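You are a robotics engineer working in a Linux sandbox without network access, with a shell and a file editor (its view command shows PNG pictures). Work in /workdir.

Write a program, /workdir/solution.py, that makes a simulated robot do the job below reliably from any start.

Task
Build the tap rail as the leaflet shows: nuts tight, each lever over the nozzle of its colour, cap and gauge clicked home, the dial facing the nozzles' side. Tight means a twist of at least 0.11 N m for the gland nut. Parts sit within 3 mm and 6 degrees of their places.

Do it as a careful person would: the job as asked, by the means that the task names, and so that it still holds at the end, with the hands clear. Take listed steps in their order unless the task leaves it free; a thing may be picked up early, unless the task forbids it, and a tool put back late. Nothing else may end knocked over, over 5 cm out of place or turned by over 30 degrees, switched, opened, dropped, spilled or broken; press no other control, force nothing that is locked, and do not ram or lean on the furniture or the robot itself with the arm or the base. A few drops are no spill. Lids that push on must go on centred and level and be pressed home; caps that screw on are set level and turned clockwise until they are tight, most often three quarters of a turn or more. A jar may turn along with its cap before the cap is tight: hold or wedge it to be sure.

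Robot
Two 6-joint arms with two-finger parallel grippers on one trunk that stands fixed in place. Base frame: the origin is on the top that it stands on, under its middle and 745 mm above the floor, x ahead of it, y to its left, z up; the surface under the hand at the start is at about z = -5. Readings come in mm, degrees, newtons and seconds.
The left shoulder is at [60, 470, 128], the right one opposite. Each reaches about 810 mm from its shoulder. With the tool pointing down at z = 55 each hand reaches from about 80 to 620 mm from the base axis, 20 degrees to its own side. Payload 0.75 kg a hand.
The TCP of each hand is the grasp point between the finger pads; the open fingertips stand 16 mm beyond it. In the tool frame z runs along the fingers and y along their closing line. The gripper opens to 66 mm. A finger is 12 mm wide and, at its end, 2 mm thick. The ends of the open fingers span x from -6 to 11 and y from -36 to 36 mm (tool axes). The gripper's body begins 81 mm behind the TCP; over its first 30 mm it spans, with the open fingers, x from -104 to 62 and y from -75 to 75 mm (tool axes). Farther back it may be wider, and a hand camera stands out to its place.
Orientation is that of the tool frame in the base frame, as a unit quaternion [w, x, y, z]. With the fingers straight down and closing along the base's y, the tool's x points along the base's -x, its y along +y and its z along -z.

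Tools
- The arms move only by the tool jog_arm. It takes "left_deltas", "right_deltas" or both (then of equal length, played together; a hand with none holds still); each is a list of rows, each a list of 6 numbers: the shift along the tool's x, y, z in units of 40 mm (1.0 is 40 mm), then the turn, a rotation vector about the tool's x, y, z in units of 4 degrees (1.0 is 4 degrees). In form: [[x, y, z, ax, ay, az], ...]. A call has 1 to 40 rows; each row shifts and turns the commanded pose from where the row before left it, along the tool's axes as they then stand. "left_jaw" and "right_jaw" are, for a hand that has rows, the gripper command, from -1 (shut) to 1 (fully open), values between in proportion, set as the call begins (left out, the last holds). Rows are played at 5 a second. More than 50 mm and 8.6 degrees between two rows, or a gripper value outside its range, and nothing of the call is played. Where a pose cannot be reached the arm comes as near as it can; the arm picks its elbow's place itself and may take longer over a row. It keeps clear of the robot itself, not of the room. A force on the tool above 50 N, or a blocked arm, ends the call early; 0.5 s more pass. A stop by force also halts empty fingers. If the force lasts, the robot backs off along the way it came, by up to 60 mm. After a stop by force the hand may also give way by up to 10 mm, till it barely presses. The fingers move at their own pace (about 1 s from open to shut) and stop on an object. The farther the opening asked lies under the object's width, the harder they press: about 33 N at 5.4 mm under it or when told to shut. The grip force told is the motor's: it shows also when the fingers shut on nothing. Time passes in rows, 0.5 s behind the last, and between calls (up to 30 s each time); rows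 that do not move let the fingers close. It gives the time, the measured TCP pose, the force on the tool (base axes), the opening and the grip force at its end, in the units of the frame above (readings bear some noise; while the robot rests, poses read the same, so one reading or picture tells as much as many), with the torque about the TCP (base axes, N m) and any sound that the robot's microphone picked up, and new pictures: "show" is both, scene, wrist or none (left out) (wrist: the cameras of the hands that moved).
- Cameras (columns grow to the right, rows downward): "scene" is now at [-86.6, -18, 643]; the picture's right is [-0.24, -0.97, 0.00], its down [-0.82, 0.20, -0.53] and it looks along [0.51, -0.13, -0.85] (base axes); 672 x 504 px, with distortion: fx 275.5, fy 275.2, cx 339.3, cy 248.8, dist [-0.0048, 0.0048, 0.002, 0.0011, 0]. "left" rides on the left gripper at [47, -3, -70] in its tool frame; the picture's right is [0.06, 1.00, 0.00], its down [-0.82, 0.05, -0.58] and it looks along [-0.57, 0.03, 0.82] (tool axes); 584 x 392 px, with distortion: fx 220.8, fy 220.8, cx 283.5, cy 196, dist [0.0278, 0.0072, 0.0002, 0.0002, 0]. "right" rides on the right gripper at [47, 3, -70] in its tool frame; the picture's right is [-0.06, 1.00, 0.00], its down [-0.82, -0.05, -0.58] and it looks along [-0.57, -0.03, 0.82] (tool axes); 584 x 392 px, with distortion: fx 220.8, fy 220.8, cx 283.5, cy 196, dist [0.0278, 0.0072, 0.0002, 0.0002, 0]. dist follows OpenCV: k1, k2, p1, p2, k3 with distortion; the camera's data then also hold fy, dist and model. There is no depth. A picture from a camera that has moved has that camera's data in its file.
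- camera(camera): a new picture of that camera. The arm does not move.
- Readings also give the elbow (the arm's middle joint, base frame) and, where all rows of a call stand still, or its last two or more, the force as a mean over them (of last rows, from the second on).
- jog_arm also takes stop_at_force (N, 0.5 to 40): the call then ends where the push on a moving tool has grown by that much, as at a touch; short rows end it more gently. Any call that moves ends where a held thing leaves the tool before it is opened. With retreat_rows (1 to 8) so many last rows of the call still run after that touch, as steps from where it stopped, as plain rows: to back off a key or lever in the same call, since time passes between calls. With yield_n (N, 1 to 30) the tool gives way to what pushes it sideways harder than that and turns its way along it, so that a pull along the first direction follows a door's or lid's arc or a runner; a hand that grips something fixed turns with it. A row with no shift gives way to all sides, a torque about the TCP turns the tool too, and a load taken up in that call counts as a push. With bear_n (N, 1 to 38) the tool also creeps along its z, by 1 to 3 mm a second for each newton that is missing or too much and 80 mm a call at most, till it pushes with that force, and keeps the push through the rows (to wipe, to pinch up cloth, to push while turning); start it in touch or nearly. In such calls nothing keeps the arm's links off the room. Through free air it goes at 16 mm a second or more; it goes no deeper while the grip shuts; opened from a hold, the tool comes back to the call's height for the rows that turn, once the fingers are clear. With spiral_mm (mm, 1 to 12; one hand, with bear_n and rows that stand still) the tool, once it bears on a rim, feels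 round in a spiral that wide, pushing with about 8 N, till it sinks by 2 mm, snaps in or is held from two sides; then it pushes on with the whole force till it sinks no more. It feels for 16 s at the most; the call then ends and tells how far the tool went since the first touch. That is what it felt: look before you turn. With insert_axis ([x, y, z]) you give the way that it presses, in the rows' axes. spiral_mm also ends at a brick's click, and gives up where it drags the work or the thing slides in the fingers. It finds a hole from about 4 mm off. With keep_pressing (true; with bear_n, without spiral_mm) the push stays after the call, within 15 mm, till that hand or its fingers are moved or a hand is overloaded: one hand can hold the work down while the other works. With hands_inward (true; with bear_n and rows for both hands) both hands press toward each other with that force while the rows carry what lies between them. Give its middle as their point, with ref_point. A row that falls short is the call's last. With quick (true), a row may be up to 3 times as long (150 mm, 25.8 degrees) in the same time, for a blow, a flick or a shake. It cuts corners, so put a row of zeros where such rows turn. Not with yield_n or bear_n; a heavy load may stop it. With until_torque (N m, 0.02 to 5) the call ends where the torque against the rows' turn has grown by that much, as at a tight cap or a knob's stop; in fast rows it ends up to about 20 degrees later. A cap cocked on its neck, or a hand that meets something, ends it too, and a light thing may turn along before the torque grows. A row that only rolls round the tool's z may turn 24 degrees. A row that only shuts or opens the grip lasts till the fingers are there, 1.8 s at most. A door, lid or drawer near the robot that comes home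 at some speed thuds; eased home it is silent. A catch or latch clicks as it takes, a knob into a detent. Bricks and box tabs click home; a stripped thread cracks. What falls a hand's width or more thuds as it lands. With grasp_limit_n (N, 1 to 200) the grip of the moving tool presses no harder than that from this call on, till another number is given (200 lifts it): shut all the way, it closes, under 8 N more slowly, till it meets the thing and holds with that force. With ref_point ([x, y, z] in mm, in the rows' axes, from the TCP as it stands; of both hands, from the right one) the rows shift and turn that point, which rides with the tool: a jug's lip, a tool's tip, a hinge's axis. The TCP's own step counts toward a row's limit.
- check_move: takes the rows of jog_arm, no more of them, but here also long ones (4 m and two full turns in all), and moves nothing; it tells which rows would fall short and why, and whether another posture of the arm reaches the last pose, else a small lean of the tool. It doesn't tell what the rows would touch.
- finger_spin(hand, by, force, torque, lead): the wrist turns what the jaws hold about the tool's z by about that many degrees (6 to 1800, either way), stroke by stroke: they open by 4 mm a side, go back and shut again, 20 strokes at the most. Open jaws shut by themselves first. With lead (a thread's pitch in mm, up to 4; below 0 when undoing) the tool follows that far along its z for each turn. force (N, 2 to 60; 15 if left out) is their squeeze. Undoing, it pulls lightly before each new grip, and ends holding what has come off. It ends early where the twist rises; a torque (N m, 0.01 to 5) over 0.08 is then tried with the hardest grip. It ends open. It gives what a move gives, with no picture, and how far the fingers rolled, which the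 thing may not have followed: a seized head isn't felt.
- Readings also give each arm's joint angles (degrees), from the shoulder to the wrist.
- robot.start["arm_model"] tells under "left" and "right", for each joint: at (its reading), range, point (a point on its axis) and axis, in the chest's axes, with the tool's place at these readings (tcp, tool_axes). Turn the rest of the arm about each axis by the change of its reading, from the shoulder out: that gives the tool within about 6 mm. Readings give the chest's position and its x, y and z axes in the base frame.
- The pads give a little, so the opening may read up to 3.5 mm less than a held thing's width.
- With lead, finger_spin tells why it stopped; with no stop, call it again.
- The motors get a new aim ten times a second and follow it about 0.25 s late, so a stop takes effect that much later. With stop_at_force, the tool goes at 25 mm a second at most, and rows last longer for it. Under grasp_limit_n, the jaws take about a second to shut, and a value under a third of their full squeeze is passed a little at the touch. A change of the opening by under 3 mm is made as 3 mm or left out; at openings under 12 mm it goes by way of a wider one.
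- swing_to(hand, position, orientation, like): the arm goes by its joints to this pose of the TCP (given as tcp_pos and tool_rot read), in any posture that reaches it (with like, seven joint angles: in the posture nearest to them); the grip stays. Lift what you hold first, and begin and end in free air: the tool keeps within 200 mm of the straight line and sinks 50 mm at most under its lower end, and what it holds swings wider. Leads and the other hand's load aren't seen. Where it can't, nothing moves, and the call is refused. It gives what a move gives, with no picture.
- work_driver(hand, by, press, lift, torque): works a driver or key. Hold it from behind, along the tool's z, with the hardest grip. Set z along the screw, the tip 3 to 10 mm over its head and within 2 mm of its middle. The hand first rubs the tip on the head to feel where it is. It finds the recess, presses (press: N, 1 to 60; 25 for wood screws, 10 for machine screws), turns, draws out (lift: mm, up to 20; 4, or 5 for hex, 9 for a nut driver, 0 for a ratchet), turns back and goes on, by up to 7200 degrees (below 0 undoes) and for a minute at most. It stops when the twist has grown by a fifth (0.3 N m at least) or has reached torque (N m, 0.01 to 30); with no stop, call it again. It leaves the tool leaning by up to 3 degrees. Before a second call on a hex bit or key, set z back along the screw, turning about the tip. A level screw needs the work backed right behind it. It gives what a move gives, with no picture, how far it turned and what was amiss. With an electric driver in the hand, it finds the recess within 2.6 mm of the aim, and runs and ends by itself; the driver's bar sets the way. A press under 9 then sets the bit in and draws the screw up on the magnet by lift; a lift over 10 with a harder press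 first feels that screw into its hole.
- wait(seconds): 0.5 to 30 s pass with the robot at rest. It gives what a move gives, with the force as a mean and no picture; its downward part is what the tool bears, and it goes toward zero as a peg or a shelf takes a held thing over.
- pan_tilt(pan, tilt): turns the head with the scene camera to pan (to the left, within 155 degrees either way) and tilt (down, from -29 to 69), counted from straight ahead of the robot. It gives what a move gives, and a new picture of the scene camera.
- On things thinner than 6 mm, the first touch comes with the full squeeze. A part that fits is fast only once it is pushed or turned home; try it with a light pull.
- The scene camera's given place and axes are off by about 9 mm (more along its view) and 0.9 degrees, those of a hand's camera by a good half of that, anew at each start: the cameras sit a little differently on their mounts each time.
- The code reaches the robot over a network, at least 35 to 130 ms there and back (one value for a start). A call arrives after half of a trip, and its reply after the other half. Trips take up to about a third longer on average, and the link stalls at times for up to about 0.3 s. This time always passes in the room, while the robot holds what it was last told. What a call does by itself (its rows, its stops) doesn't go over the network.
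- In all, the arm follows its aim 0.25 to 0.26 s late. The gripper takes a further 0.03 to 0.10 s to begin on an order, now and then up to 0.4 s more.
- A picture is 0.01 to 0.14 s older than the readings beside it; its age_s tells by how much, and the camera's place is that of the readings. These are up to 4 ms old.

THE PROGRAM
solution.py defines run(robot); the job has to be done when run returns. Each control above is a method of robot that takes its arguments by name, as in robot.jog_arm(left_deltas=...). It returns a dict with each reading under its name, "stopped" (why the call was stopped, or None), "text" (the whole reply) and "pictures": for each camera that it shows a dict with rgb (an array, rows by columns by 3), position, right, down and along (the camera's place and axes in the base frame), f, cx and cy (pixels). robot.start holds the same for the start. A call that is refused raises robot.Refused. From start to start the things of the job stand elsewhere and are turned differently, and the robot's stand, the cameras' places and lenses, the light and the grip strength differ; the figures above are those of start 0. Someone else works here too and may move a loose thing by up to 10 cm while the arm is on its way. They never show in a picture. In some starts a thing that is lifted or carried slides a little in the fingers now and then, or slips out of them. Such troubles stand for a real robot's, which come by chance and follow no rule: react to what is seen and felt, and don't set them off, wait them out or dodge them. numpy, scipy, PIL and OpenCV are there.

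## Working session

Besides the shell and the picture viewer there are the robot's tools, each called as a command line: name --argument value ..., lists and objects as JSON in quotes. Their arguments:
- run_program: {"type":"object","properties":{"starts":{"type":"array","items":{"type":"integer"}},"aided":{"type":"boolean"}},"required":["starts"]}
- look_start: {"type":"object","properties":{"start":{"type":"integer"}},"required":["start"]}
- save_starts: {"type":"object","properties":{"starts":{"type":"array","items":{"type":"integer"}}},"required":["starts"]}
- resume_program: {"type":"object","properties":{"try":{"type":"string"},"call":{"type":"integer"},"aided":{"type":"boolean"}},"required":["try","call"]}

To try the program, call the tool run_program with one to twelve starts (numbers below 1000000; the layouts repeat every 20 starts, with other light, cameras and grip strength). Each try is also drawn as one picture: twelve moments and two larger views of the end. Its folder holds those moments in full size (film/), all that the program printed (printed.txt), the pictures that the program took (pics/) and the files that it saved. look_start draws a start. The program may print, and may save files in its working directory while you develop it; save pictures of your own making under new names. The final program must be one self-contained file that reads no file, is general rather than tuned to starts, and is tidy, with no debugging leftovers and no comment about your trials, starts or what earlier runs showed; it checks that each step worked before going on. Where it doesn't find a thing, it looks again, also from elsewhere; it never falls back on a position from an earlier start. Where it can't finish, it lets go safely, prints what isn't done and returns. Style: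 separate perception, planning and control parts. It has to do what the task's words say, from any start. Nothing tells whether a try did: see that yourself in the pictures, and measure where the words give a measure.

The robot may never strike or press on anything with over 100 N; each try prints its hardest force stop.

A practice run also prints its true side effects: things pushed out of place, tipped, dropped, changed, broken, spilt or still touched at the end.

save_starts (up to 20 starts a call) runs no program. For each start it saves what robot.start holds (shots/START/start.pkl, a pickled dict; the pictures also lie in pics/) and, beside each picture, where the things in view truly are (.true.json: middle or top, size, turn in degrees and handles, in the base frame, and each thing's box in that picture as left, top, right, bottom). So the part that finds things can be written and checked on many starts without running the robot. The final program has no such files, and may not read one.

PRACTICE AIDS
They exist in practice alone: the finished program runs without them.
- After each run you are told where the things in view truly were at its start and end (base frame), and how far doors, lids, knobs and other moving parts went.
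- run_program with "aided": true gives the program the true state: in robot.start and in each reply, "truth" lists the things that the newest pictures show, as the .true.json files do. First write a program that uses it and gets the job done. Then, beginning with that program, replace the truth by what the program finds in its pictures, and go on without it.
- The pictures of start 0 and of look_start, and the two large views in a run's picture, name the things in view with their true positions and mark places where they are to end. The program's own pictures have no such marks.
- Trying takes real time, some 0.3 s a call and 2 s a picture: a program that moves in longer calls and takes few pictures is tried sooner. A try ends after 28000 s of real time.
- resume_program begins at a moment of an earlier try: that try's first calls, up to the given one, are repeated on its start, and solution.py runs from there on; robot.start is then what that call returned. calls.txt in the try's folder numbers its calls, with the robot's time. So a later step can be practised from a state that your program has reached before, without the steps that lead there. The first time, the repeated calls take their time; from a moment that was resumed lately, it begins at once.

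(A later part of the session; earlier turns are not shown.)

```bash
cd /workdir && cat src/85_hands.py
```

```text
class Handler:
    """Picks parts up, carries them, and sets, turns and presses them into place."""

    TIPS = FINGERTIP * Z
    HOPS = [(0, 0)] * 2 + [(radius * math.cos(angle), radius * math.sin(angle))
                           for radius, count in ((1.0, 6), (1.9, 8)) for angle in np.arange(count) * 2 * np.pi / count]

    def __init__(self, crew, lookout):
        self.crew, self.lookout, self.bench = crew, lookout, crew.bench

    def lose(self, part, how):
        self.bench.forget(part)
        raise Setback(f"the {part.kind.name} {how}")

    def sight_base(self, base, view, held=None):
        """Finds the rail or a board in a close view. Returns the map from the bench to the arm's reckoning."""
        shape = self.bench.assembly(base)
        found = fit(shape, [view], base.pose, spread([2, 2, 2, 0.4, 0.4, 0.5]), NEAR, held)
        if found.support < 0.55:
            other = find_near(shape, view, base.pose, 15, clutter=held)
            if other.support > max(found.support + 0.1, 0.55):
                found = other
        dbg_fit("base", shape, view, found, base.pose)
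        if found.support < (0.4 if held is None else 0.33):
            raise Strayed("the rail or a board is no longer where it was")
        self.bench.move(base, found.pose)
        return found.pose @ inverse(base.pose)

    def anchor(self, view, part):
        """The view with its camera's pose corrected by what stands around a part."""
        if part.seat is None:
            return anchored(view, self.bench.obstacles(part))
        return view.seen_from(inverse(self.sight_base(part.seat.base, view)) @ view.pose)

    def locate(self, part, view):
        """Corrects a part's pose by a close view. Returns its pose as the arm that took the view reckons it."""
        true_view = self.anchor(view, part)
        found = find_seated(part, [true_view], self.bench) if part.seat else refind(part, true_view, self.bench)
        dbg_part("locate", part, true_view, found)
        if found.quality > (0.42 if part.seat is None else 0.6):
            part.pose = found.pose
        elif part.seat is None:
            self.lose(part, "is no longer where it was")
        return view.pose @ inverse(true_view.pose) @ part.pose

    def inspect(self, part, views=()):
        """Finds how a part sits in its seat, from more sides if the first view leaves a doubt."""
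        seen, found = [], None
        for view in itertools.islice(itertools.chain(views, self.lookout.close_views(part.middle + 15 * Z)), 3):
            seen.append(self.anchor(view, part))
            found = find_seated(part, seen, self.bench)
            dbg_part("inspect", part, seen[-1], found)
            if found.quality > 0.4:
                part.pose = found.pose
            telling = part.kind not in LEVERS or angle_between(view.eye - part.middle, Z) > 22
            if found.quality > 0.62 and telling and part.seat.holds(part):
                break
        dbg("sits", part.kind.name, part.seat.error(part))
        if found is not None and found.quality <= 0.4 and not self.bench.captive(part):
            self.lose(part, "is not in its seat")

    def reach(self, part, move):
        """Brings the open fingers around a part, looking on the way in."""
        arm, tool = self.crew.arms[move.side], part.pose @ move.tool
        view = self.crew.look_from(arm, tool @ shift(0, 0, -STANDOFF), move.opening)
        for last_look in False, True:
            before, seen = part.pose, self.locate(part, view)
            if angle_between(before[:3, 2], part.pose[:3, 2]) > 9:
                raise Setback(f"the {part.kind.name} lies otherwise than it seemed")
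            spin = turn(Z, -rotation_vector(inverse(before) @ part.pose)[2] * part.kind.round)
            grip = spin @ inverse(before) @ tool
            tool = part.pose @ grip
            if not last_look:
                view = arm.view(arm.slide(seen @ grip @ shift(0, 0, -26), rest=1, show="wrist"))
        for back in 13, 5, 0:
            arm.correct(self.TIPS, height=True)
            arm.slide(seen @ grip @ shift(0, 0, -back), 10)
        arm.steer(self.TIPS, 1.0)
        dbg_arm("reached", arm)
        return arm, seen

    def grasp(self, part, move):
        arm, seen = self.reach(part, move)
        arm.grip(0)
        if not -5 < arm.opening - move.hold.width < 3:
            dbg_arm("gripped", arm)
            self.withdraw(arm, move.opening)
            if part.seat is None:
                self.bench.forget(part)
            raise Setback(f"the {part.kind.name} didn't come between the fingers as planned")
        part.hold, part.grasp, arm.load = move.hold, squared_up(inverse(arm.tool) @ seen, move.hold), part
        return arm, seen

    @staticmethod
    def withdraw(arm, opening, **options):
        """Opens the fingers and draws them back the way they came."""
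        arm.relax()
        if arm.load is not None:
            arm.load.pose, arm.load = arm.tool @ arm.load.grasp, None
        arm.grip(min(opening, FULL_OPENING))
        return arm.slide(arm.linkage.tool(arm.goal) @ shift(0, 0, -STANDOFF), rest=1, **options)

    def check_grip(self, arm):
        if arm.opening < 3:
            part, arm.load = arm.load, None
            part.pose = part.kind.standing(part.pose, np.r_[apply(arm.tool, self.TIPS)[:2], self.bench.table])
            self.lose(part, "slipped out of the fingers")

    def check_load(self, arm, view):
        """Finds how the part now sits in the fingers."""
        self.check_grip(arm)
        part, view = arm.load, view.seen_from(arm.calibration.mount)
        found = find_in_hand(part, view)
        dbg_part("in hand", part, view, found)
        if found.quality < 0.3:
            raise Setback(f"the {part.kind.name} has shifted in the fingers")
        part.grasp, part.pose = found.pose, arm.tool @ found.pose

    def pick(self, part, move):
        arm, _ = self.grasp(part, move)
        part.seat, part.fast, self.crew.link.clicked = None, False, False
        self.check_load(arm, arm.view(arm.slide(shift(0, 0, LIFT) @ arm.linkage.tool(arm.goal), rest=1, show="wrist")))
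        return arm

    @staticmethod
    def lower(arm, target, rim=0.0, play=np.inf):
        """Lowers the load onto a pose, centring it over the rim. Tells how far over the pose it was stopped."""
        grasp, stalls, waits = arm.load.grasp, 0, 0
        wanted, off = (arm.linkage.tool(arm.goal) @ grasp - target)[2, 3], (arm.tool @ grasp - target)[:3, 3]
        while off[2] > 1.2 and wanted > -15 and stalls < 4 and not (stalls and arm.force[2] > 14 - 3 * stalls):
            wait = rim - 1 < off[2] < rim + 4 and np.linalg.norm(off[:2]) > 0.5 * play and waits < 4 and not stalls
            wanted -= 0 if wait else 5 if 8 < off[2] < rim - 4 else 3
            arm.correct(grasp[:3, 3])
            arm.slide(shift(0, 0, wanted) @ target @ inverse(grasp), 8)
            before, off = off, (arm.tool @ grasp - target)[:3, 3]
            waits, stalls = waits + wait, (stalls + 1) * (before[2] - off[2] < 0.8 and not wait)
            dbg_step(arm, target, wanted)
        return off[2]

    def put(self, arm, target):
        """Sets the load down on the table or a board."""
        part = arm.load
        view = self.crew.look_from(arm, shift(0, 0, LIFT) @ target @ inverse(part.grasp))
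        self.check_grip(arm)
        with contextlib.suppress(Setback):
            self.check_load(arm, view)
        if not self.crew.planner(part).manages(arm.side, part, target, 10):
            target = part.kind.standing(part.pose, np.r_[part.middle[:2], apply(target, part.shape.points)[:, 2].min()])
        reckoned = view.pose @ inverse(self.anchor(view, part).pose) @ target
        arm.slide(shift(0, 0, 8) @ reckoned @ inverse(part.grasp))
        self.lower(arm, shift(0, 0, -1) @ reckoned)
        reply = self.withdraw(arm, part.hold.width + 10, show="wrist")
        part.pose = target
        self.locate(part, arm.view(reply))

    def take_aim(self, arm, seat, yaw, view):
        """The seat's pose as the arm reckons it, from a view of the load over it."""
        part = arm.load
        self.check_load(arm, view)
        target = self.sight_base(seat.base, view, Shape().add(part.shape, part.pose)) @ seat.pose(yaw)
        if not self.crew.planner(part).manages(arm.side, part, seat.pose(yaw), seat.rim - seat.home):
            raise Setback(f"the {part.kind.name} can't go in as it is held")
        return target

    def insert(self, arm, seat, yaw):
        """Lowers the load into a seat, trying all round it where it is stopped. Returns the seat's reckoned pose."""
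        part, depth = arm.load, seat.rim - seat.home
        view = self.crew.look_from(arm, shift(0, 0, depth + HOVER) @ seat.pose(yaw) @ inverse(part.grasp))
        target, height = self.take_aim(arm, seat, yaw, view), depth + 2
        for attempt, hop in enumerate(self.HOPS):
            aside = shift(*np.multiply(hop, seat.play), 0)
            reply = arm.slide(shift(0, 0, height + 6) @ aside @ target @ inverse(part.grasp), 10, rest=1, show="wrist")
            target = self.take_aim(arm, seat, yaw, arm.view(reply))
            height = self.lower(arm, aside @ target, min(height + 1, depth), seat.play)
            dbg("hop", attempt, height)
            if height < min(2.5 + attempt, 5):
                part.seat, part.adjustments = seat, 0
                return target
        raise Setback(f"the {part.kind.name} doesn't go into its seat")

    @staticmethod
    def square(arm, target):
        """Turns the load in its seat till it heads like the target or one of its twins."""
        arm.relax()
        centre = pose((arm.tool @ arm.load.grasp)[:3, 3])
        for _ in range(4):
            turns = [difference(target, arm.tool @ arm.load.grasp @ twin)[3:] for twin in arm.load.kind.twins]
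            angle = min(turns, key=np.linalg.norm)[2]
            if abs(angle) < 0.4:
                break
            tool = inverse(centre) @ arm.linkage.tool(arm.goal)
            tools = [centre @ turn(Z, share * angle) @ tool for share in np.linspace(0, 1, 16)[1:]]
            arm.follow(arm.linkage.joints(np.array(tools)), 20)

    def leave(self, arm):
        """Lets go of the load in its seat and looks how it sits."""
        part = arm.load
        self.inspect(part, [arm.view(self.withdraw(arm, part.hold.width + 10, show="wrist"))])

    def align(self, part, click=False):
        """Takes hold of a seated part, turns it to head as it should, and pushes it home if it is to click."""
        target = part.pose @ pose(matrix=rotation(part.pose[2, :3] * -part.seat.error(part)[5]))
        move = self.crew.planner(part).move(part.pose, [target], part.kind.fine_holds, most_roll=140)
        part.adjustments += 1
        if move is None:
            raise Setback(f"the {part.kind.name} can't be turned")
        arm, seen = self.grasp(part, move)
        target = seen @ inverse(part.pose) @ part.seat.pose()
        self.check_load(arm, arm.view())
        self.square(arm, target)
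        if click:
            self.bear_down(arm)
        elif part.kind in LEVERS:
            self.lower(arm, target)
        self.leave(arm)

    def bear_down(self, arm):
        """Pushes straight down, harder and harder, till a click is heard."""
        for force in range(4, 49, 4):
            if self.crew.link.clicked or np.linalg.norm(arm.force) > 41:
                break
            arm.correct(self.TIPS)
            arm.follow([arm.goal], 6, push=np.r_[-force * Z, 0, 0, 0])
            dbg_arm(f"press {force}", arm)

    def press(self, part):
        """Presses on a seated part's top with the shut fingers."""
        top = (0, 0, part.shape.points[:, 2].max())
        move = self.crew.planner(part).move(part.pose, [part.pose], [Hold(top, None, 0, (-3,))], most_roll=30)
        part.adjustments += 1
        if move is None or part.adjustments > 6:
            raise Hopeless(f"the {part.kind.name} can't be pressed home")
        arm, _ = self.reach(part, move._replace(opening=0))
        arm.slide(shift(0, 0, -3) @ arm.linkage.tool(arm.goal), 4)
        self.bear_down(arm)
        arm.follow([arm.goal], 15)
        arm.slide(shift(0, 0, 12) @ arm.linkage.tool(arm.goal))
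        self.inspect(part, [arm.view(self.withdraw(arm, 16, show="wrist"))])

    def wrench(self, nut, grip):
        """The arm that can roll its hand farthest about a seated nut, and its first and last roll."""
        options = []
        for arm in self.crew.arms.values():
            space = Space(arm.linkage, self.crew.obstacles(arm, nut), 50)
            joints, high = (arm.linkage.joints(shift(0, 0, z) @ nut.seat.pose() @ grip) for z in (-4, 45))
            margin = min(arm.linkage.margin(np.r_[each[:5], 0]) for each in (joints, high))
            free = {roll: space.gap(np.r_[joints[:5], roll]) > 5 for roll in range(-160, 161, 10)}
            for is_free, run in itertools.groupby(free, free.get):
                first, *_, last = 2 * list(run)
                if is_free and margin > -2 and last - first >= 60:
                    options.append((last - first + 6 * min(margin, 40), arm.side, first, last))
        if not options:
            raise Hopeless("no hand can turn the gland nut")
        _, side, first, last = max(options)
        return self.crew.arms[side], first, last

    def screw_down(self, nut):
        """Turns a nut clockwise, stroke by stroke, till the wrist feels it tight."""
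        grip = pose((0, 0, 13), DOWN)
        arm, first, last = self.wrench(nut, grip)

        def posture(place):
            return np.r_[arm.linkage.joints(level(place, place[2, 3] - nut.sunk) @ grip)[:5], first]

        view = self.crew.look_from(arm, shift(0, 0, 45) @ arm.linkage.tool(posture(nut.seat.pose())), 50)
        seen = self.sight_base(self.bench.rail, view) @ nut.seat.pose()
        arm.slide(shift(0, 0, 22) @ arm.linkage.tool(posture(seen)))
        arm.correct(self.TIPS, height=True)
        for _ in range(math.ceil(1800 / (last - first))):
            arm.follow([posture(seen)], arm.STEADY)
            arm.steer(self.TIPS, 1.2)
            arm.grip(0)
            if abs(arm.opening - NUT.holds[0].width) > 5:
                break
            arm.relax()
            nut.fast = self.stroke(arm, nut, last)
            arm.relax()
            arm.grip(50)
            if nut.fast:
                break
            arm.roll(first, 110)
        self.inspect(nut, [arm.view(self.withdraw(arm, 50, show="wrist"))])
        if not nut.fast:
            raise Setback("the gland nut doesn't get tight")
        nut.pose = level(nut.seat.pose(), self.bench.table + NUT_DOWN)

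    @staticmethod
    def stroke(arm, nut, last):
        """Bears on the nut and rolls the hand on to the last roll, or till the nut is tight; tells whether it is."""
        first, free = arm.goal[5], (nut.seat.home - nut.sunk - NUT_DOWN - 0.3) / THREAD_PITCH * 360
        bearing, twists, tight = np.r_[-8 * Z, 0, 0, 0], [], False
        arm.roll(first, 20, push=bearing)
        arm.roll(np.clip(first + free, first, last), 100, push=bearing, until_torque=0.12)
        dbg_arm("stroke", arm)
        while not tight and arm.goal[5] < (last + 6 if arm.twist > 0.12 else last - 1):
            if len(twists) >= 4 and np.mean(twists[-3:]) < 0.065:
                twists.clear()
                arm.roll(last, 14, push=bearing, until_torque=0.05)
                dbg_arm("stroke slow", arm)
            else:
                arm.roll(arm.goal[5] + 1.2, 20, push=bearing)
                twists.append(arm.twist)
                tight = arm.twist >= TIGHT or sum(twists[-4:]) >= 4 * 0.8 * TIGHT
                dbg_arm("more", arm)
        nut.sunk += (arm.joints[5] - first) / 360 * THREAD_PITCH
        return tight

    def put_away(self, arm):
        """Sets the load down wherever the arm can, so that it can be taken up afresh."""
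        part, planner = arm.load, self.crew.planner(arm.load)
        if apply(arm.tool @ part.grasp, part.shape.points)[:, 2].min() < self.bench.table + 90:
            arm.slide(shift(0, 0, 35) @ arm.linkage.tool(arm.goal))
        for stages, holder in planner.stages(arm.tool @ part.grasp):
            target = None if holder else planner.best_target(arm.side, part, stages, LIFT)
            if target is not None:
                return self.put(arm, target)
        spot = min(planner.free_spots(part.middle), key=lambda spot: distance(spot, arm.linkage.shoulder))
        return self.put(arm, part.kind.standing(arm.tool @ part.grasp, spot))

    def free_hand(self, arm):
        """Gets a hand empty and out of any tight spot."""
        if arm.load is None:
            space, back = self.crew.space(arm, arm.opening), arm.linkage.joints(arm.tool @ shift(0, 0, -STANDOFF))
            if arm is self.crew.busy and space.gap(arm.joints) < min(12, space.gap(back) - 2):
                self.withdraw(arm, arm.opening + 6)
        elif arm.load.seat is not None:
            self.leave(arm)
        else:
            arm.grip(0)
            self.check_grip(arm)
            self.put_away(arm)
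```

```bash
cd /workdir && cat src/90_job.py src/65_grips.py
```

```text
# ----------------------------------------------------------------------------
# The job.
# ----------------------------------------------------------------------------

Step = collections.namedtuple("Step", "name seat under")


def leaflet_steps(rail, levers):
    """The steps in the leaflet's order; each names the step whose part must be in place under its own."""
    plugs, nuts, handles = [], [], []
    for x, lever in zip(BOSSES, levers):
        tap = lever.name.replace("lever", "tap")
        plugs.append(Step(f"plug of the {tap}", Seat(PLUG, rail, x, 0, BOSS_TOP, 29, 2.0), None))
        nuts.append(Step(f"nut of the {tap}, tight", Seat(NUT, rail, x, 0, 75.3, 49, 1.4), plugs[-1]))
        handles.append(Step(f"{lever.name} over its nozzle", Seat(lever, rail, x, 0, 83, 72, 0.9), nuts[-1]))
    cap = Step("blanking cap, clicked home", Seat(CAP, rail, SPIGOT, 0, SPIGOT_TOP, 34, 1.0), None)
    gauge = Step("pressure gauge, clicked home", Seat(GAUGE, rail, SOCKET, 0, SOCKET_TOP, 30, 1.0), None)
    return [*plugs, *nuts, *handles, cap, gauge]


class Job:
    """Builds the tap rail step by step, and checks each step before it goes on."""

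    SETBACKS = 10

    def __init__(self, robot):
        self.crew = Crew(robot)
        self.lookout, self.handler = None, None
        self.steps, self.done = [], set()

    def prepare(self):
        """Calibrates the arms, finds all things, and reads the nozzles' colours."""
        self.lookout, self.crew.bench, views = Lookout(self.crew), None, []
        for arm in self.crew.arms.values():
            arm.calibration.values[:] = 0
            self.crew.park(arm)
        self.lookout.look_with_head()
        for side in "right", "left":
            views = self.lookout.calibrate(self.crew.arms[side])
            self.lookout.survey_board(self.crew.arms[side])
        bench = self.crew.bench
        for kind in list(bench.missing().elements()):
            if kind in bench.missing():
                self.lookout.search(kind)
        self.steps = leaflet_steps(bench.rail, nozzle_colours(views, bench.rail))
        self.handler = Handler(self.crew, self.lookout)

    def part_in(self, seat):
        return next((part for part in self.crew.bench.parts if part.seat is seat), None)

    def targets(self, step):
        """The poses in which the step's part may go in, and the cost of each."""
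        seat = step.seat
        if seat.kind in LEVERS:
            plug = self.part_in(step.under.under.seat)
            return [seat.pose(plug.seat.error(plug)[5])], 0.0
        angles = range(0, 360, 10 if seat.kind is PLUG else 15) if seat.kind.round else [0]
        return [seat.pose(angle) for angle in angles], [2.5 * (seat.kind is PLUG and angle % 180 != 0) for angle in angles]

    def choose_move(self, step):
        """The loose part that is best brought to the step's seat, and its first move."""
        seat, bench = step.seat, self.crew.bench
        if not bench.spare(seat.kind) or any(part.kind is seat.kind for part in bench.lost):
            self.lookout.search(seat.kind)
        loose = bench.spare(seat.kind)
        if not loose:
            raise Hopeless(f"no {seat.kind.name} is to be found")
        in_the_way = [part for part in loose if RAIL.clearance(apply(inverse(bench.rail.pose), part.middle)) < 30]
        targets, extras = self.targets(step)
        plans = [(self.crew.planner(part).first_move(part.pose, targets, seat, extras), part) for part in loose]
        if not any(move for move, _ in plans):
            self.handler.lose(loose[0], "can't be taken as it seems to lie")
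        return min((plan for plan in plans if plan[0]), key=lambda plan: (plan[1] not in in_the_way, plan[0].cost))

    def bring(self, step):
        """Makes one move that brings a loose part nearer to the step's seat, or into it."""
        bench, (move, part) = self.crew.bench, self.choose_move(step)
        dbg_move(part, move)
        with bench.trying(part.pose @ move.tool):
            arm = self.handler.pick(part, move)
        with bench.trying(move.target @ move.tool):
            if move.seat is None:
                self.handler.put(arm, move.target)
            else:
                self.set_in(step, arm, move.seat, move.target)

    def set_in(self, step, arm, seat, target):
        """Sets the arm's load into the step's seat or a holder, and lets go of it."""
        part, planner, rise = arm.load, self.crew.planner(arm.load), seat.rim - seat.home + 6
        if seat is step.seat and not planner.manages(arm.side, part, target, rise):
            targets, extras = self.targets(step)
            target = planner.best_target(arm.side, part, targets, rise, extras)
            if target is None:
                raise Setback(f"the {part.kind.name} can't go in as it is held")
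        yaw = heading(target[:3, 1]) - heading(seat.pose()[:3, 1])
        reckoned = self.handler.insert(arm, seat, yaw)
        if seat.kind in LEVERS:
            self.handler.square(arm, reckoned @ turn(Z, -yaw))
        self.handler.leave(arm)

    def settle(self, part):
        """Does the next thing that a part in its seat needs; tells whether it needed nothing."""
        part.fast |= part.kind in (CAP, GAUGE) and self.crew.link.clicked
        _, _, height, _, _, yaw = part.seat.error(part)
        askew = abs(yaw) > (12.0 if part.kind.round else 3.0 if part.fast else 1.2) + 0.6 * part.adjustments
        proud = part.kind in LEVERS and height > 2.3 + 0.4 * part.adjustments
        if part.fast and (part.kind is not GAUGE or not askew):
            return True
        if not part.fast and not part.seat.holds(part):
            part.seat = None
        elif part.kind is NUT:
            self.handler.screw_down(part)
        elif part.kind is CAP or part.kind is GAUGE and part.adjustments > 1 and not askew:
            self.handler.press(part)
        elif part.kind is GAUGE or askew or proud:
            self.handler.align(part, click=part.kind is GAUGE and not part.fast)
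        else:
            return True
        return False

    def advance(self, step, look):
        """Does the next thing that a step needs, after a look at its seat if asked; tells whether it is done."""
        for arm in self.crew.arms.values():
            self.handler.free_hand(arm)
        part = self.part_in(step.seat)
        if part is not None:
            if look:
                self.handler.inspect(part)
            return self.settle(part)
        if step.seat.kind in LEVERS:
            plug = self.part_in(step.under.under.seat)
            if look:
                self.handler.inspect(plug)
            if abs(plug.seat.error(plug)[5]) > 12 + 4 * plug.adjustments:
                self.handler.align(plug)
                return False
        self.bring(step)
        return False

    def do(self, step):
        """Works at a step through its setbacks; tells whether it got done."""
        setbacks, look, strayed = 0, True, False
        self.crew.bench.failed_grips, self.crew.link.clicked = [], False
        for _ in range(2 * self.SETBACKS):
            try:
                if strayed:
                    self.lookout.find_landmarks()
                if self.advance(step, look):
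                    return True
                look = strayed = False
            except Setback as setback:
                print(f"{step.name}: {setback}")
                dbg_setback()
                setbacks, look, strayed = setbacks + 1, True, isinstance(setback, Strayed)
                if setbacks == self.SETBACKS or isinstance(setback, Hopeless):
                    break
        return False

    def attempt(self, step):
        self.done.discard(step)
        if (step.under is None or step.under in self.done) and self.do(step):
            self.done.add(step)

    def build(self):
        """Goes through the leaflet's stages, then checks what can still be seen and mends what is amiss."""
        for _, stage in itertools.groupby(self.steps, key=lambda step: step.seat.kind.shape):
            for step in 2 * list(stage):
                if step not in self.done:
                    dbg_checkpoint(self, step.name, False)
                    self.attempt(step)
        for step in self.steps:
            if step not in self.done or step.seat.kind not in (PLUG, NUT):
                self.attempt(step)

    def finish(self):
        """Lets go, takes the hands clear, and tells how far the job has got."""
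        for arm, _ in itertools.product(self.crew.arms.values(), range(3)):
            with contextlib.suppress(Setback):
                if self.handler is not None:
                    self.handler.free_hand(arm)
                if arm is self.crew.busy:
                    self.crew.park(arm)
        undone = [step.name for step in self.steps if step not in self.done] if self.steps else ["all steps"]
        print("Not done: " + "; ".join(undone) if undone else "The tap rail is built.")


def run(robot):
    job = Job(robot)
    try:
        for _ in range(3):
            try:
                job.prepare()
                break
            except Setback as setback:
                print(f"looking around: {setback}")
        job.build()
    finally:
        job.finish()


STANDOFF, LIFT, HOVER = 70.0, 60.0, 16.0

# A grip has the tool's poses in the part's frame at the depths that are possible, the best first.
Grip = collections.namedtuple("Grip", "hold tools")
Move = collections.namedtuple("Move", "side hold tool opening target seat cost")


def pinch(point, closing, approach, depth):
    """The tool's pose whose fingertips reach by depth beyond a point."""
    axes = np.c_[np.cross(closing, approach), closing, approach]
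    return pose(point + axes @ (-PAD_X, 0, depth - FINGERTIP), axes)


def grips_from_above(shape, holds, up):
    """The grips in which the fingers meet the part only at the hold; up is in the part's frame."""
    result = []
    for hold in holds:
        balls = hand_balls(hold.width + 1)
        closings, spins = [X], [turn(Z, heading(up) + angle) for angle in range(0, 360, 15)]
        if hold.closing is not None:
            closings, spins = [hold.closing, -hold.closing], [np.eye(4)]
        for closing, angle in itertools.product(closings, range(0, 360, 5)):
            approach = rotation(closing * angle) @ (Z if closing[1] else Y)
            tools = [pinch(hold.point, closing, approach, depth) for depth in hold.depths]
            tools = [tool for tool in tools if (shape.clearance(apply(tool, balls[:, :3])) - balls[:, 3]).min() > -1]
            result += [Grip(hold, spin @ np.array(tools)) for spin in spins
                       if tools and up @ spin[:3, :3] @ approach < -0.5 and abs(up @ spin[:3, :3] @ closing) < 0.65]
    return result


class Planner:
    """Chooses the arm and the grip that take a part to a pose, by way of other places if need be."""

    def __init__(self, kind, bench, obstacles):
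        self.kind, self.bench, self.obstacles = kind, bench, obstacles
        self.linkages = {side: Linkage(side) for side in obstacles}
        self.spaces, self.squeezes = {}, {}

    def strain(self, side, tools, rise):
        """The cost of each pose, endless where the arm can't reach it, or back off or rise from it."""
        linkage = self.linkages[side]
        poses = tools, tools @ shift(0, 0, -STANDOFF), shift(0, 0, rise) @ tools
        margin = np.min([linkage.margin(linkage.joints(each)) for each in poses], axis=0)
        tilt, gaze = (np.degrees(np.arccos(np.clip(-tools[..., 2, :3] @ axis, -1, 1))) for axis in (Z, HAND_GAZE))
        cost = ((10 - margin).clip(0) / 6) ** 2 + ((gaze - 78).clip(0) / 6) ** 2
        cost += (tilt / 25) ** 2 + (4 * tools[..., 2, 1]) ** 2
        for failed in self.bench.failed_grips:
            cost += 3 * (np.abs(tools - failed) < [0.4, 0.4, 0.4, 30]).all((-2, -1))
        return np.where(margin > 0.5, cost, np.inf)

    def awkwardness(self, grips):
        """The cost of each grip itself: a second choice of hold, or one from which the camera can't aim well."""
        costs = []
        for grip in grips:
            eye = apply(grip.tools[0], HAND_EYE)
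            stem_hidden = self.kind is GAUGE and GAUGE.shape.hides(np.array([(8.0, 0, 8)]), eye)[0]
            side_on = self.kind is CAP and angle_between(eye, Z) > 52
            costs.append(2.0 * (grip.hold is not self.kind.holds[0]) + 4.0 * stem_hidden + 7.0 * side_on)
        return np.array(costs)

    def squeeze(self, side, tool, opening):
        """The cost of the hand's nearness to other things on its way in to a pose, endless if it touches."""
        key = side, opening, np.rint(tool * [40, 40, 40, 2]).astype(int).tobytes()
        if key not in self.squeezes:
            if key[:2] not in self.spaces:
                self.spaces[key[:2]] = Space(self.linkages[side], self.obstacles[side], opening)
            space, cost = self.spaces[key[:2]], 0.0
            for back in 0, 8, 22, 45, STANDOFF:
                gaps = space.gaps(space.linkage.joints(tool @ shift(0, 0, -back)))
                cost += np.inf if gaps.min() < 0.7 else ((4 - gaps).clip(0) ** 2).sum() / 80
                if cost == np.inf:
                    break
            self.squeezes[key] = cost
        return self.squeezes[key]

    def entry(self, side, tool, hold):
        """The cost and the opening with which the fingers best come down around a hold."""
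        for extra, penalty in (16, 0), (8, 1.5):
            opening = min(hold.width + extra, FULL_OPENING)
            cost = self.squeeze(side, tool, opening) + penalty
            if cost < np.inf:
                break
        return cost, opening

    def move(self, place, targets, holds, seat=None, extras=0.0, most_roll=360.0):
        """The best move from place to any of the targets, each of which has its extra cost, or None."""
        grips = grips_from_above(self.kind.shape, holds, place[2, :3])
        if not grips or not len(targets):
            return None
        tools, costs = np.array([grip.tools[0] for grip in grips]), []
        starts, ends = place @ tools, np.array(targets)[:, None] @ tools
        rise = LIFT if seat is None else seat.rim + HOVER - seat.home
        for side, linkage in self.linkages.items():
            roll = np.abs(linkage.joints(ends)[..., 5] - linkage.joints(starts)[:, 5])
            costs.append(self.strain(side, starts, LIFT) + 1.5 * self.strain(side, ends, rise)
                         + np.where(roll < most_roll, roll / 600, np.inf)
                         + self.awkwardness(grips) + np.reshape(extras, (-1, 1)))
        costs, moves = np.array(costs), []
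        for index in zip(*np.unravel_index(np.argsort(costs, axis=None)[:20000], costs.shape)):
            if len(moves) == 60 or costs[index] >= min((move.cost for move in moves), default=np.inf):
                break
            side, target, grip = list(self.linkages)[index[0]], targets[index[1]], grips[index[2]]
            for rank, tool in enumerate(grip.tools):
                cost, opening = self.entry(side, place @ tool, grip.hold)
                if cost < np.inf:
                    cost += self.squeeze(side, shift(0, 0, 1) @ target @ tool, grip.hold.width + 10)
                if cost < np.inf:
                    moves.append(Move(side, grip.hold, tool, opening, target, seat, costs[index] + cost + 1.2 * rank))
                    break
        return min(moves, key=lambda move: move.cost, default=None)

    def manages(self, side, part, target, rise):
        """Whether the arm can lower the part, as it holds it, onto a pose from so far above."""
        linkage, tool = self.linkages[side], target @ inverse(part.grasp)
        joints = linkage.joints(np.array([shift(0, 0, 4) @ tool, shift(0, 0, rise) @ tool]))
        gap = Space(linkage, self.obstacles[side], part.hold.width + 5).gap(joints[0])
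        return linkage.margin(joints).min() > -2.5 and gap > -1

    def best_target(self, side, part, targets, rise, extras=0.0):
        """The target that the arm best reaches with the part as it holds it, or None."""
        costs = self.strain(side, np.reshape(targets, (-1, 4, 4)) @ inverse(part.grasp), rise) + extras
        return next((targets[k] for k in np.argsort(costs)
                     if costs[k] < np.inf and self.manages(side, part, targets[k], rise)), None)

    def free_spots(self, near):
        """Some level spots with room around them: those that both arms reach best, and those nearest to a point."""
        floor = apply(self.bench.frame, grid(240, 440, 20))
        spots = np.vstack([floor, floor + BOARD_TOP * Z])
        obstacles = next(iter(self.obstacles.values()))
        for offset in grid(42, 42, 14):
            if np.linalg.norm(offset) < self.kind.radius + 8:
                spots = spots[obstacles.clearance(spots + offset - 2 * Z) < 0]
            spots = spots[obstacles.clearance(spots + offset + 7 * Z) > 6.5]
        spots = spots[obstacles.clearance(spots + 170 * Z) > 100]
        reach = np.max([np.linalg.norm(spots - linkage.shoulder, axis=1) for linkage in self.linkages.values()], axis=0)
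        chosen = []
        for order, count in (reach, 7), (np.linalg.norm(spots - near, axis=1), 10):
            for spot in spots[np.argsort(order)]:
                if len(chosen) < count and all(distance(spot, other) > 55 for other in chosen):
                    chosen.append(spot)
        return chosen

    def stages(self, place):
        """Groups of poses in which the part can be left for a while, each with its seat if it needs one."""
        if self.kind is GAUGE:
            x, y, _, _, top = HOLDERS["right"][0]
            holder = Seat(GAUGE, self.bench.boards["right"], x, y, top, BOARD_TOP, 1.0)
            yield [holder.pose(yaw) for yaw in range(0, 360, 10)], holder
        spots = self.free_spots(place[:3, 3])
        for attitude in self.kind.attitudes(place) if spots else []:
            yield [self.kind.standing(yaw @ attitude, spot) for spot in spots for yaw in yaws(30)], None

    def outlook(self, stages, targets, extras):
        """Roughly what it costs to go on to any of the targets from each of a group of stages."""
        grips = grips_from_above(self.kind.shape, self.kind.fine_holds, stages[0][2, :3])
        tools, costs = np.reshape([grip.tools[0] for grip in grips], (-1, 4, 4)), []
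        for side in self.linkages:
            starts, ends = (self.strain(side, np.array(places)[:, None] @ tools, LIFT) for places in (stages, targets))
            ends = (1.5 * ends + np.reshape(extras, (-1, 1))).min(0)
            costs.append((starts + ends + self.awkwardness(grips)).min(1, initial=30))
        return np.min(costs, axis=0)

    def first_move(self, place, targets, seat, extras):
        """The first of the moves that bring the part into its seat, or None."""
        best = self._chain(place, (targets, seat, extras), 0)
        for stops, limit in (1, 14), (2, 19):
            if best is None or best.cost > limit:
                moves = best, self._chain(place, (targets, seat, extras), stops)
                best = min(filter(None, moves), key=lambda move: move.cost, default=None)
        return best

    def _chain(self, place, goal, stops):
        """The first move of the best way with so many stops, with the cost of the whole way."""
        (targets, seat, extras), moves = goal, []
        if not stops:
            return self.move(place, targets, self.kind.fine_holds, seat, extras)
        groups = list(self.stages(place))
        for _ in range(stops if groups else 0):
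            aheads = [self.outlook(stages, targets, extras) for stages, _ in groups]
            targets, extras = [stage for stages, _ in groups for stage in stages], np.concatenate(aheads)
        for k, (stages, holder) in enumerate(groups):
            (holds, weight), ahead = (self.kind.fine_holds, 0.8) if holder else (self.kind.holds, 0.5), aheads[k]
            for _ in range(8 // stops):
                move = self.move(place, stages, holds, holder, ahead / weight)
                if move is None or any(other.cost < weight * move.cost + 3 * stops + 3 for other in moves):
                    break
                apart = np.array([np.abs(difference(stage, move.target)).max() for stage in stages])
                onward = self._chain(move.target, goal, stops - 1)
                if onward is not None:
                    moves.append(move._replace(cost=weight * move.cost - ahead[apart.argmin()] + onward.cost + 3))
                ahead[apart < 50] = np.inf
        return min(moves, key=lambda move: move.cost, default=None)
```

```bash
cd /workdir && cat src/50_bench.py src/60_paths.py; cat dev/dbg.py dev/drop.py dev/r1.py dev/nv.py
```

```text
def find_large(shape, view, middle, half_size, headings):
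    """The best fit of a large thing anywhere in a rectangle of the table."""
    places = [pose(middle, rotation(Z * yaw)) for yaw in headings]
    starts = likely_places(shape, [view], places, grid(*half_size, 8), 6, slack=5.5, apart=12)
    if headings[-1] - headings[0] > 170:
        starts += [start @ turn(Z, 180) for start in starts]
    fits = [fit(shape, [view], start, spread([20, 20, 4, 1, 1, 6]), (4, 3, 2.5, 2, 1.5)) for start in starts]
    return max(fits, key=lambda found: found.support)


def find_near(shape, view, guess, reach, headings=(-3, 0, 3), clutter=None):
    """The best fit of a large thing that stands within about reach mm of guess."""
    places = [guess @ turn(Z, yaw) for yaw in headings]
    starts = [likely_places(shape, [view], [place], grid(reach, reach, 3), 1, slack=4)[0] for place in places]
    fits = [fit(shape, [view], start, spread([8, 8, 8, 2, 2, 2]), WIDE[2:], clutter) for start in starts]
    return max(fits, key=lambda found: found.support * min(found.length, 600))


def find_fingers(view, opening):
    """Where the fingers stand in a view whose camera is placed in the tool's frame."""
    shape, prior = finger_outline(opening), spread([7, 7, 7, 0.6, 0.6, 0.6])
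    fits = [fit(shape, [view], shift(x, 0, 0), prior, (24, 18, 14) + WIDE) for x in (0, -8, 8)]
    return max(fits, key=lambda found: found.support)


class Bench:
    """What is known of the things on the table."""

    def __init__(self, rail, boards, leaflet):
        self.rail, self.boards, self.leaflet = rail, boards, leaflet
        self.parts, self.lost, self.failed_grips = [], [], []

    @property
    def table(self):
        return self.rail.pose[2, 3]

    @property
    def frame(self):
        """The middle of the work place, between the boards, with y toward the left one."""
        left, right = (self.boards[side].pose[:3, 3] for side in ("left", "right"))
        return level(pose((left + right) / 2, rotation(Z * (heading(left - right) - 90))), self.table)

    def obstacles(self, without=None):
        result = robot_shape().add(room_shape(), self.frame)
        for thing in [self.rail, self.leaflet, *self.boards.values(), *self.parts]:
            if thing is not without:
                result.add(thing.shape, thing.pose)
        return result

    def grounded(self, kind, place):
        """A loose part's pose, let down or raised onto the table or a board if it is nearly there."""
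        lowest = apply(place, kind.shape.points)[:, 2].min() - self.table
        rise = min(-lowest, BOARD_TOP - lowest, key=abs)
        return shift(0, 0, rise * (abs(rise) < 4)) @ place

    def face_up(self, place):
        """The likelier of a lever's twin poses: its top is up, or turned away from the board that it tumbled off."""
        outward = min((place[:3, 3] - board.pose[:3, 3] for board in self.boards.values()), key=np.linalg.norm)
        return max((place @ twin for twin in LEVERS[0].twins), key=lambda twin: twin[:3, 2] @ (unit(outward) + 2 * Z))

    def seated_on(self, landmark):
        return [part for part in self.parts if part.seat is not None and part.seat.base is landmark]

    def captive(self, part):
        """Whether a seated part is held in by another that is fast on top of it."""
        return any(other.fast and other.seat.x == part.seat.x and other.seat.home > part.seat.home
                   for other in self.seated_on(part.seat.base))

    def move(self, landmark, place):
        """Takes a landmark, with the parts that are seated on it, to be at another place."""
        step = level(place, self.table) @ inverse(landmark.pose)
        for thing in [landmark, *self.seated_on(landmark)]:
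            thing.pose = step @ thing.pose

    def spare(self, kind):
        """The parts of a kind that are yet to be put on the rail."""
        return [part for part in self.parts if part.kind is kind and part not in self.seated_on(self.rail)]

    def assembly(self, landmark):
        """A landmark's shape with the parts that are seated on it."""
        shape = Shape().add(landmark.shape)
        for part in self.seated_on(landmark):
            shape.add(part.shape, inverse(landmark.pose) @ part.pose, edges=part.kind is NUT and part.fast)
        return shape

    def note(self, part):
        """Adds a newly found part. Where a loose one was taken to be, it replaces it or is left out."""
        core = apply(part.pose, part.kind.core)
        for other in self.parts:
            if other.seat is None and np.mean(other.shape.clearance(apply(inverse(other.pose), core)) < 0) > 0.3:
                if part.kind is other.kind or part.kind in self.missing():
                    self.parts[self.parts.index(other)] = part
                return
        self.parts.append(part)

    def forget(self, part):
        """Takes a part to be no longer where it was last seen."""
        self.parts.remove(part)
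        self.lost.append(part)

    @contextlib.contextmanager
    def trying(self, tool):
        """Notes a pose of the hand as one to shun if the work there meets a setback."""
        try:
            yield
        except Setback:
            self.failed_grips.append(tool)
            raise

    def missing(self):
        return KIT - collections.Counter(part.kind for part in self.parts)

    def hiding_places(self):
        """Spots where a part hardly stands out against what is behind it: in the holders and on the rail."""
        spots = [apply(self.boards[side].pose, (x, y, 0)) for side in HOLDERS for x, y, *_ in HOLDERS[side]]
        return spots + list(apply(self.rail.pose, [(x, y, 0) for x in range(-125, 126, 50) for y in (-22, 22)]))


def first_look(view):
    """The rail, the boards and the leaflet as the head's camera shows them, or None if it doesn't."""
    half_turn, landmarks = range(0, 180, 5), []
    for shape, middle, half_size, headings in [(RAIL, (290, 0, 0), (180, 240), half_turn),
                                               (board_shape(HOLDERS["left"]), (300, 290, 0), (200, 200), half_turn),
                                               (board_shape(HOLDERS["right"]), (300, -290, 0), (200, 200), half_turn),
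                                               (leaflet_shape(), (480, 0, 0), (160, 240), range(-130, -49, 3))]:
        found = find_large(shape, view, middle, half_size, headings)
        if found.support < 0.3:
            return None
        landmarks.append(Landmark(shape, level(found.pose)))
    rail, left, right, leaflet = landmarks
    return Bench(rail, {"left": left, "right": right}, leaflet)


# ----------------------------------------------------------------------------
# Planning: free ways for an arm, places to look from, and grasps.
# ----------------------------------------------------------------------------

def straight_path(linkage, joints, tool):
    start = linkage.tool(joints)
    step = difference(tool, start)
    count = math.ceil(max(np.linalg.norm(step[:3]) / 8, np.linalg.norm(step[3:]) / 4, 1))
    return [linkage.joints(nudge(start, step * (k + 1) / count)) for k in range(count)]


def polar(linkage, joints):
    """A posture as waist angle, the wrist's reach and height, and the hand's three angles."""
    wrist = linkage.frames(joints)[4][:3, 3] - linkage.shoulder
    return np.array([joints[0], math.hypot(*wrist[:2]), wrist[2], joints[3], joints[[1, 2, 4]].sum(), joints[5]])


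def from_polar(linkage, values):
    waist, reach, height, forearm, pitch, roll = values
    height = min(height, 430)
    reach = np.clip(reach, 140, math.sqrt(594 ** 2 - height ** 2))
    wrist = linkage.shoulder + rotation(Z * waist) @ (reach, 0, height)
    _, shoulder, elbow = linkage.joints(pose(wrist - Z * linkage.HAND, DOWN))[:3]
    return np.array([waist, shoulder, elbow, forearm, np.clip(pitch - shoulder - elbow, 14, 120), roll])


class Space:
    """The room that is left for one arm, with its fingers at some opening and what they hold."""

    # How far a way may rise, and draw in toward the arm's shoulder.
    DETOURS = [(0, 0), (25, 0), (55, 0), (90, 0), (90, 110), (140, 60), (140, 200), (200, 200)]

    def __init__(self, linkage, obstacles, opening, load=np.zeros((0, 3))):
        self.linkage, self.obstacles = linkage, obstacles
        self.balls = np.vstack([hand_balls(opening), np.c_[load, np.zeros(len(load))]])

    def gaps(self, joints):
        frames = self.linkage.frames(joints)
        hand = apply(frames[-1] @ shift(0, 0, self.linkage.HAND), self.balls[:, :3])
        forearm = apply(frames[3], np.outer([130, 190, 250], Z))
        elbow = apply(frames[1], (0, 0, 300))
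        return self.obstacles.clearance(np.vstack([hand, forearm, elbow])) - np.r_[self.balls[:, 3], 35, 35, 40, 25]

    def gap(self, joints):
        return float(self.gaps(joints).min())

    def detours(self, a, b):
        """The corners of ways between two polar postures: the usual ones, the lowest first, then some at random."""
        for turned, (rise, inward) in itertools.product((0.5, 0, 1), self.DETOURS):
            up, over = (np.r_[p[0], max(p[1] - inward, min(p[1], 260)), max(a[2], b[2]) + rise, p[3:]]
                        if rise else p for p in (a, b))
            yield [a, up, np.r_[(up + over)[:3] / 2, (a + turned * (b - a))[3:]], over, b]
        chance = np.random.default_rng(0)
        for size in np.linspace(0.4, 1.5, 200):
            steps = size * chance.uniform([-15, -80, 0, 0, -15, 0], [15, 110, 100, 0, 15, 0], (3, 6))
            yield [a, *(steps + [a, (a + b) / 2, b]), b]

    def route(self, start, end, margin=18.0):
        """A way from one posture to another that keeps clear, or one that nearly does, or None."""
        first, last = min(self.gap(start), margin) - 1, min(self.gap(end), margin) - 1
        best, best_lack = None, margin / 2
        for corners in self.detours(polar(self.linkage, start), polar(self.linkage, end)):
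            path = []
            for p, q in zip(corners, corners[1:]):
                count = math.ceil(np.abs((q - p) / [2.5, 18, 12, 7, 5, 12]).max())
                path += [from_polar(self.linkage, p + (q - p) * (k + 1) / count) for k in range(count)]
            path[-1:] = [end]
            index, lack = np.arange(len(path)), 0.0
            wanted = np.minimum(np.minimum(first + 4 * (index + 1), last + 4 * index[::-1]), margin)
            for want, joints in zip(wanted, path):
                lack = max(lack, want - self.gap(joints))
                if lack >= best_lack:
                    break
            if lack < best_lack:
                best, best_lack = path, lack - 1
            if best_lack <= 0:
                break
        return best


def viewpoint(mount, target, yaw, away, lean=(0, 0), dip=14.0):
    """The tool pose whose camera, away mm from target, sees it dip degrees off the tool's axis."""
    matrix = rotation(np.r_[lean, 0]) @ rotation(Z * yaw) @ DOWN
    sight = matrix @ (-math.sin(math.radians(dip)), 0, math.cos(math.radians(dip)))
    return pose(target - away * sight - matrix @ mount[:3, 3], matrix)


import pickle, time, os, traceback
np.set_printoptions(suppress=True,linewidth=200,precision=1)
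class LogBot:
    def __init__(s,robot):
        s._r=robot; s.start=robot.start; s.Refused=robot.Refused; s.n=0; s.last=robot.start; s.truth=robot.start.get('truth',[]); s.pics={}; s.notes=[]; s.t0=time.time()
    def __getattr__(s,name):
        if name.startswith('__'): raise AttributeError(name)
        f=getattr(s._r,name)
        def g(**k):
            s.n+=1; r=f(**k); s.last=r
            if r.get('pictures'): s.truth=r.get('truth',[]); watch(s.truth)
            if r.get('t',0)>LIMIT and s.t0<time.time(): dbg('TIMEOUT'); s.t0+=1e5; raise SystemExit
            x=[l for l in r['text'].split('\n') if l.strip() and not l.startswith(('t:','left_','right_','chest','head','truth','left joints','right joints'))]
            if x and name!='camera': dbg('  !',name,' | '.join(x)[:300])
            return r
        return g
def dump(o,path):
    named={id(v):k for k,v in globals().items() if (isinstance(v,type) and v.__module__ in(Shape.__module__,Fit.__module__)) or type(v).__name__ in('Shape','Kind')}
    named.update({id(v):f'LEVERS[{i}]' for i,v in enumerate(LEVERS)}); named[id(BOT)]='BOT'
    class P(pickle.Pickler):
        def persistent_id(s,x): return named.get(id(x))
    with open(path,'wb') as f: P(f,4).dump(o)
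def load(path):
    class U(pickle.Unpickler):
        def persistent_load(s,k): return eval(k)
    return U(open(path,'rb')).load()
def fmt(x):
    if isinstance(x,(float,np.floating)): return f'{x:.2f}'
    if isinstance(x,np.ndarray) and x.ndim==1: return '['+' '.join(f'{v:.1f}' for v in x)+']'
    if isinstance(x,(list,tuple)): return '('+' '.join(map(fmt,x))+')'
    return str(x)
BOT=None
def dbg(*a):
    if BOT:
        with open('log.txt','a') as f: f.write(str(BOT.n)+' '+' '.join(map(fmt,a))+mem()+'\n')
PEAK=[0]
def mem():
    if p>PEAK[0]+10: PEAK[0]=p; return f' MEM peak {p} now {c}'
    return ''
import builtins
def print(*a,**k):
    dbg(*a)
    if not BOT or str(a[0]).startswith(('Not done','The tap')): builtins.print(*a,**k)
def keep(view):
    k=id(view.rgb)
    if k not in BOT.pics: BOT.pics[k]=(view.rgb,dict(rgb=cv2.imencode('.webp',view.rgb,[cv2.IMWRITE_WEBP_QUALITY,101])[1],f=view.focal[0],fy=view.focal[1],cx=view.centre[0],cy=view.centre[1],dist=view.distortion,covered=np.packbits(view.covered),cl=view.closing_line,hg=view.half_gap))
    return k,view.pose
def truth_near(p,name):
    ts=[t for t in BOT.truth if name.split()[0] in t['name']]
    if not ts: return ''
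    t=min(ts,key=lambda t:distance(t['centre'],p)); return f"T{fmt(np.array(t['centre'])-p)} yaw{t['yaw']:.0f} tilt{t['tilt']}"
def dbg_part(label,part,view,found):
    old=part.grasp if label=='in hand' else part.pose
    BOT.notes.append((BOT.n,label,part.shape,keep(view),found.pose,old,copy.copy(part)))
    w=found.pose if label!='in hand' else [a for a in JOB.crew.arms.values() if a.load is part][0].tool@found.pose
    dbg(label,part.kind.name,'q',found.quality,round(found.merit),difference(found.pose,old) if label!='found' else found.pose[:3,3],f'yaw{heading(w[:3,0]):.0f} tilt{angle_between(w[:3,2],Z):.0f}',truth_near(apply(w,part.kind.middle),part.kind.name))
def dbg_fit(label,shape,view,found,old):
    BOT.notes.append((BOT.n,label,shape,keep(view),found.pose,old,None)); d=difference(found.pose,old)
    if found.support<.7 or np.abs(d).max()>2: dbg(label,'s',found.support,round(found.length),d)
def dbg_arm(label,arm):
    dbg(label,'err',difference(arm.tool,arm.linkage.tool(arm.goal)),'F',arm.force,'T',arm.twist,'w',arm.opening,'roll',round(arm.joints[5]))
def dbg_step(arm,target,wanted):
    dbg('   low',f'{wanted:.0f}',difference(arm.tool@arm.load.grasp,target)[:3],f'Fz {arm.force[2]:.0f}')
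def dbg_move(part,m):
    t=lambda T:round(angle_between((T@m.tool)[:3,2],-Z))
    dbg('MOVE',part.kind.name,part.middle,m.side,'hold',m.hold.point,'tilts',t(part.pose),t(m.target),'open',m.opening,'to',m.target[:3,3],'seat' if m.seat else 'table','cost',m.cost,f'cpu {time.process_time():.0f}')
def dbg_setback():
    dbg('SETBACK',' < '.join(f'{f.name}' for f in traceback.extract_tb(__import__('sys').exc_info()[2])[::-1]))
def flush():
    if BOT.notes: dump((BOT.notes,{k:v[1] for k,v in BOT.pics.items()}),f'notes{BOT.n:04d}.pkl'); BOT.notes=[]; BOT.pics={}
def dbg_checkpoint(job,label,checking):
    if checking: return
    for a in job.crew.arms.values():
        if a.last_view is not None: a.last_view=copy.copy(a.last_view); a.last_view.edge_maps={}; a.last_view.image=a.last_view.rgb=None
    flush(); dump((BOT.n,job),f'ck{BOT.n}.pkl'); dbg('=====',label,f'real {time.time()-BOT.t0:.0f} cpu {time.process_time():.0f} sim {BOT.last.get("t")}')
    if STOP and STOP in label: raise SystemExit
def verdict():
    r=BOT.pan_tilt(pan=0,tilt=60); T=r.get('truth') or []
    rail=[t for t in T if t['name']=='tap rail']
    if not rail: return
    R=pose(rail[0]['centre'][:2]+[rail[0]['foot_top_z'][0]],rotation(Z*rail[0]['yaw']))
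    for t in T:
        if 'rail' not in t['name']: print('END',t['name'],fmt(apply(inverse(R),t['centre'])),'yaw',wrap(t['yaw']-rail[0]['yaw']),'tilt',t['tilt'])
RESUME=None; STOP=None; LIMIT=2800; SEEN={}; JLOG=[]
def watch(T):
    held=[a.load.kind.name.split()[0] for a in JOB.crew.arms.values() if a.load is not None]
    for t in T:
        k=t['name'].split()[0]
        if k in('taper','gland') or 'leaflet' in t['name']: continue
        key=t['name']+(str(t['centre'][1]>0) if 'board' in t['name'] else ''); s=SEEN.get(key)
        if k in held: SEEN.pop(key,None); continue
        if s is None: SEEN[key]=dict(t); continue
        if distance(s['centre'],t['centre'])>1.8 or abs(wrap(s['yaw']-t['yaw']))>1.5 or abs(s['tilt']-t['tilt'])>2:
            dbg('CHANGED',t['name'],np.array(s['centre']),s['yaw'],s['tilt'],'->',np.array(t['centre']),t['yaw'],t['tilt']); s.update(t)
_play=Arm._play
def _play2(s,rows,*a,**k):
    r=_play(s,rows,*a,**k); JLOG.append(np.r_[BOT.n,s.linkage.sign,len(rows),s.aim,s.read,s.way,s.joints-s.goal,s.trim,s.force,s.push[2]]); return r
Arm._play=_play2
real_run=run
class Job(Job):
    def __init__(s,robot):
        global JOB; JOB=s; super().__init__(robot)
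def run(robot):
    global BOT,JOB
    BOT=LogBot(robot)
    try:
        if RESUME:
            BOT.n,JOB=load(RESUME); JOB.crew.link.reading=robot.start; JOB.build(); JOB.finish()
        else: real_run(BOT)
    except SystemExit: pass
    finally:
        flush(); np.save('jlog.npy',np.array(JLOG)); verdict(); dbg('total',f'real {time.time()-BOT.t0:.0f} cpu {time.process_time():.0f}')
SPY=None
def _play3(s,rows,*a,**k):
    r=_play2(s,rows,*a,**k)
    if SPY and any(f.name in SPY[0] for f in traceback.extract_stack()):
        T=BOT._r.camera(camera=s.side).get('truth',[])
        dbg('SPY',traceback.extract_stack()[-2].name,len(rows),'tips',apply(s.tool,FINGERTIP*Z),'ax',np.degrees(s.tool[:2,2]),'roll',round(s.joints[5]),'F',s.force,[(np.array(t['centre']),round(t['yaw']),t['tilt']) for t in T if t['name']==SPY[1]])
    return r
Arm._play=_play3


DROPS=[]; RNG=[]; LIMIT=3600
def _play4(s,rows,*a,**k):
    if not RNG: RNG.append(np.random.default_rng(int(abs(BOT.start['pictures']['scene']['rgb'].astype(int).sum()))))
    if s.load is not None and len(rows)>6 and len(DROPS)<4 and s.load.kind.shape not in DROPS and any(f.name=='travel' for f in traceback.extract_stack()) and RNG[0].random()<(.45 if s.load.kind in(CAP,GAUGE) else .33):
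        DROPS.append(s.load.kind.shape); n=RNG[0].integers(2,len(rows)-1)
        _play(s,rows[:n]); _play(s,rows[n:n+1]+[[0.]*6],s.opening+9); dbg('DROP',s.load.kind.name,apply(inverse(JOB.crew.bench.rail.pose),s.tool[:3,3])); _play(s,[[0.]*6]*3,0)
        s.aim, s.rows_played = s.read, math.inf; s._forget_command(); s.take_over()
        raise Setback('dropped on purpose')
    return _play3(s,rows,*a,**k)
Arm._play=_play4
from c2 import *
def ck(r,n):
    f=max((int(os.path.basename(x)[2:-4]),x) for x in glob.glob(rundir(r)+'/ck*.pkl') if int(os.path.basename(x)[2:-4])<=n)[1]
    return load(f)[1]
def at(r,n,arm):
    J=np.load(rundir(r)+'/jlog.npy'); x=J[(J[:,0]<=n)&(J[:,1]==arm.linkage.sign)][-1]; return arm.calibration.true(x[9:15])
if __name__=='__main__':
  job=ck('27_4',382); arm=job.crew.arms['right']; q=at('27_4',382,arm); e=arm.linkage.joints(job.crew.parking(1)); sp=job.crew.space(arm,66)
  print(q,e,arm.linkage.tool(q)[:3,3],sp.gap(q),sp.gap(e),polar(arm.linkage,q),polar(arm.linkage,e))
  a,b=polar(arm.linkage,q),polar(arm.linkage,e)
  for h in range(0,200,15):
    j=from_polar(arm.linkage,a+[0,0,h,0,0,0]); g=sp.gaps(j); print(h,j,g.min().round(),g.argmin()-len(sp.balls),apply(inverse(job.crew.bench.frame),arm.linkage.tool(j)[:3,3]))
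  print(sp.route(q,e) is None)
from c2 import *
# nv.py run 'expr on n,label,name' [size cols pad]
a=sys.argv; size=eval(a[3]) if len(a)>3 else 330; cols=int(a[4]) if len(a)>4 else 4; pad=int(a[5]) if len(a)>5 else 15
ims=[]
for r in a[1].split(','):
  for N in notes(r,lambda n,label,part:eval(a[2],dict(n=n,label=label,name=part.kind.name if part else ''))):
    ims.append((f'{N.n} {N.label}',overlay(N.shape,N.view,N.pose,size=size,pad=pad) if size>5 else overlay(N.shape,N.view,N.pose,scale=size,pad=1000)))
sheet(ims[:24],'/workdir/v.png',min(cols,len(ims)))
```

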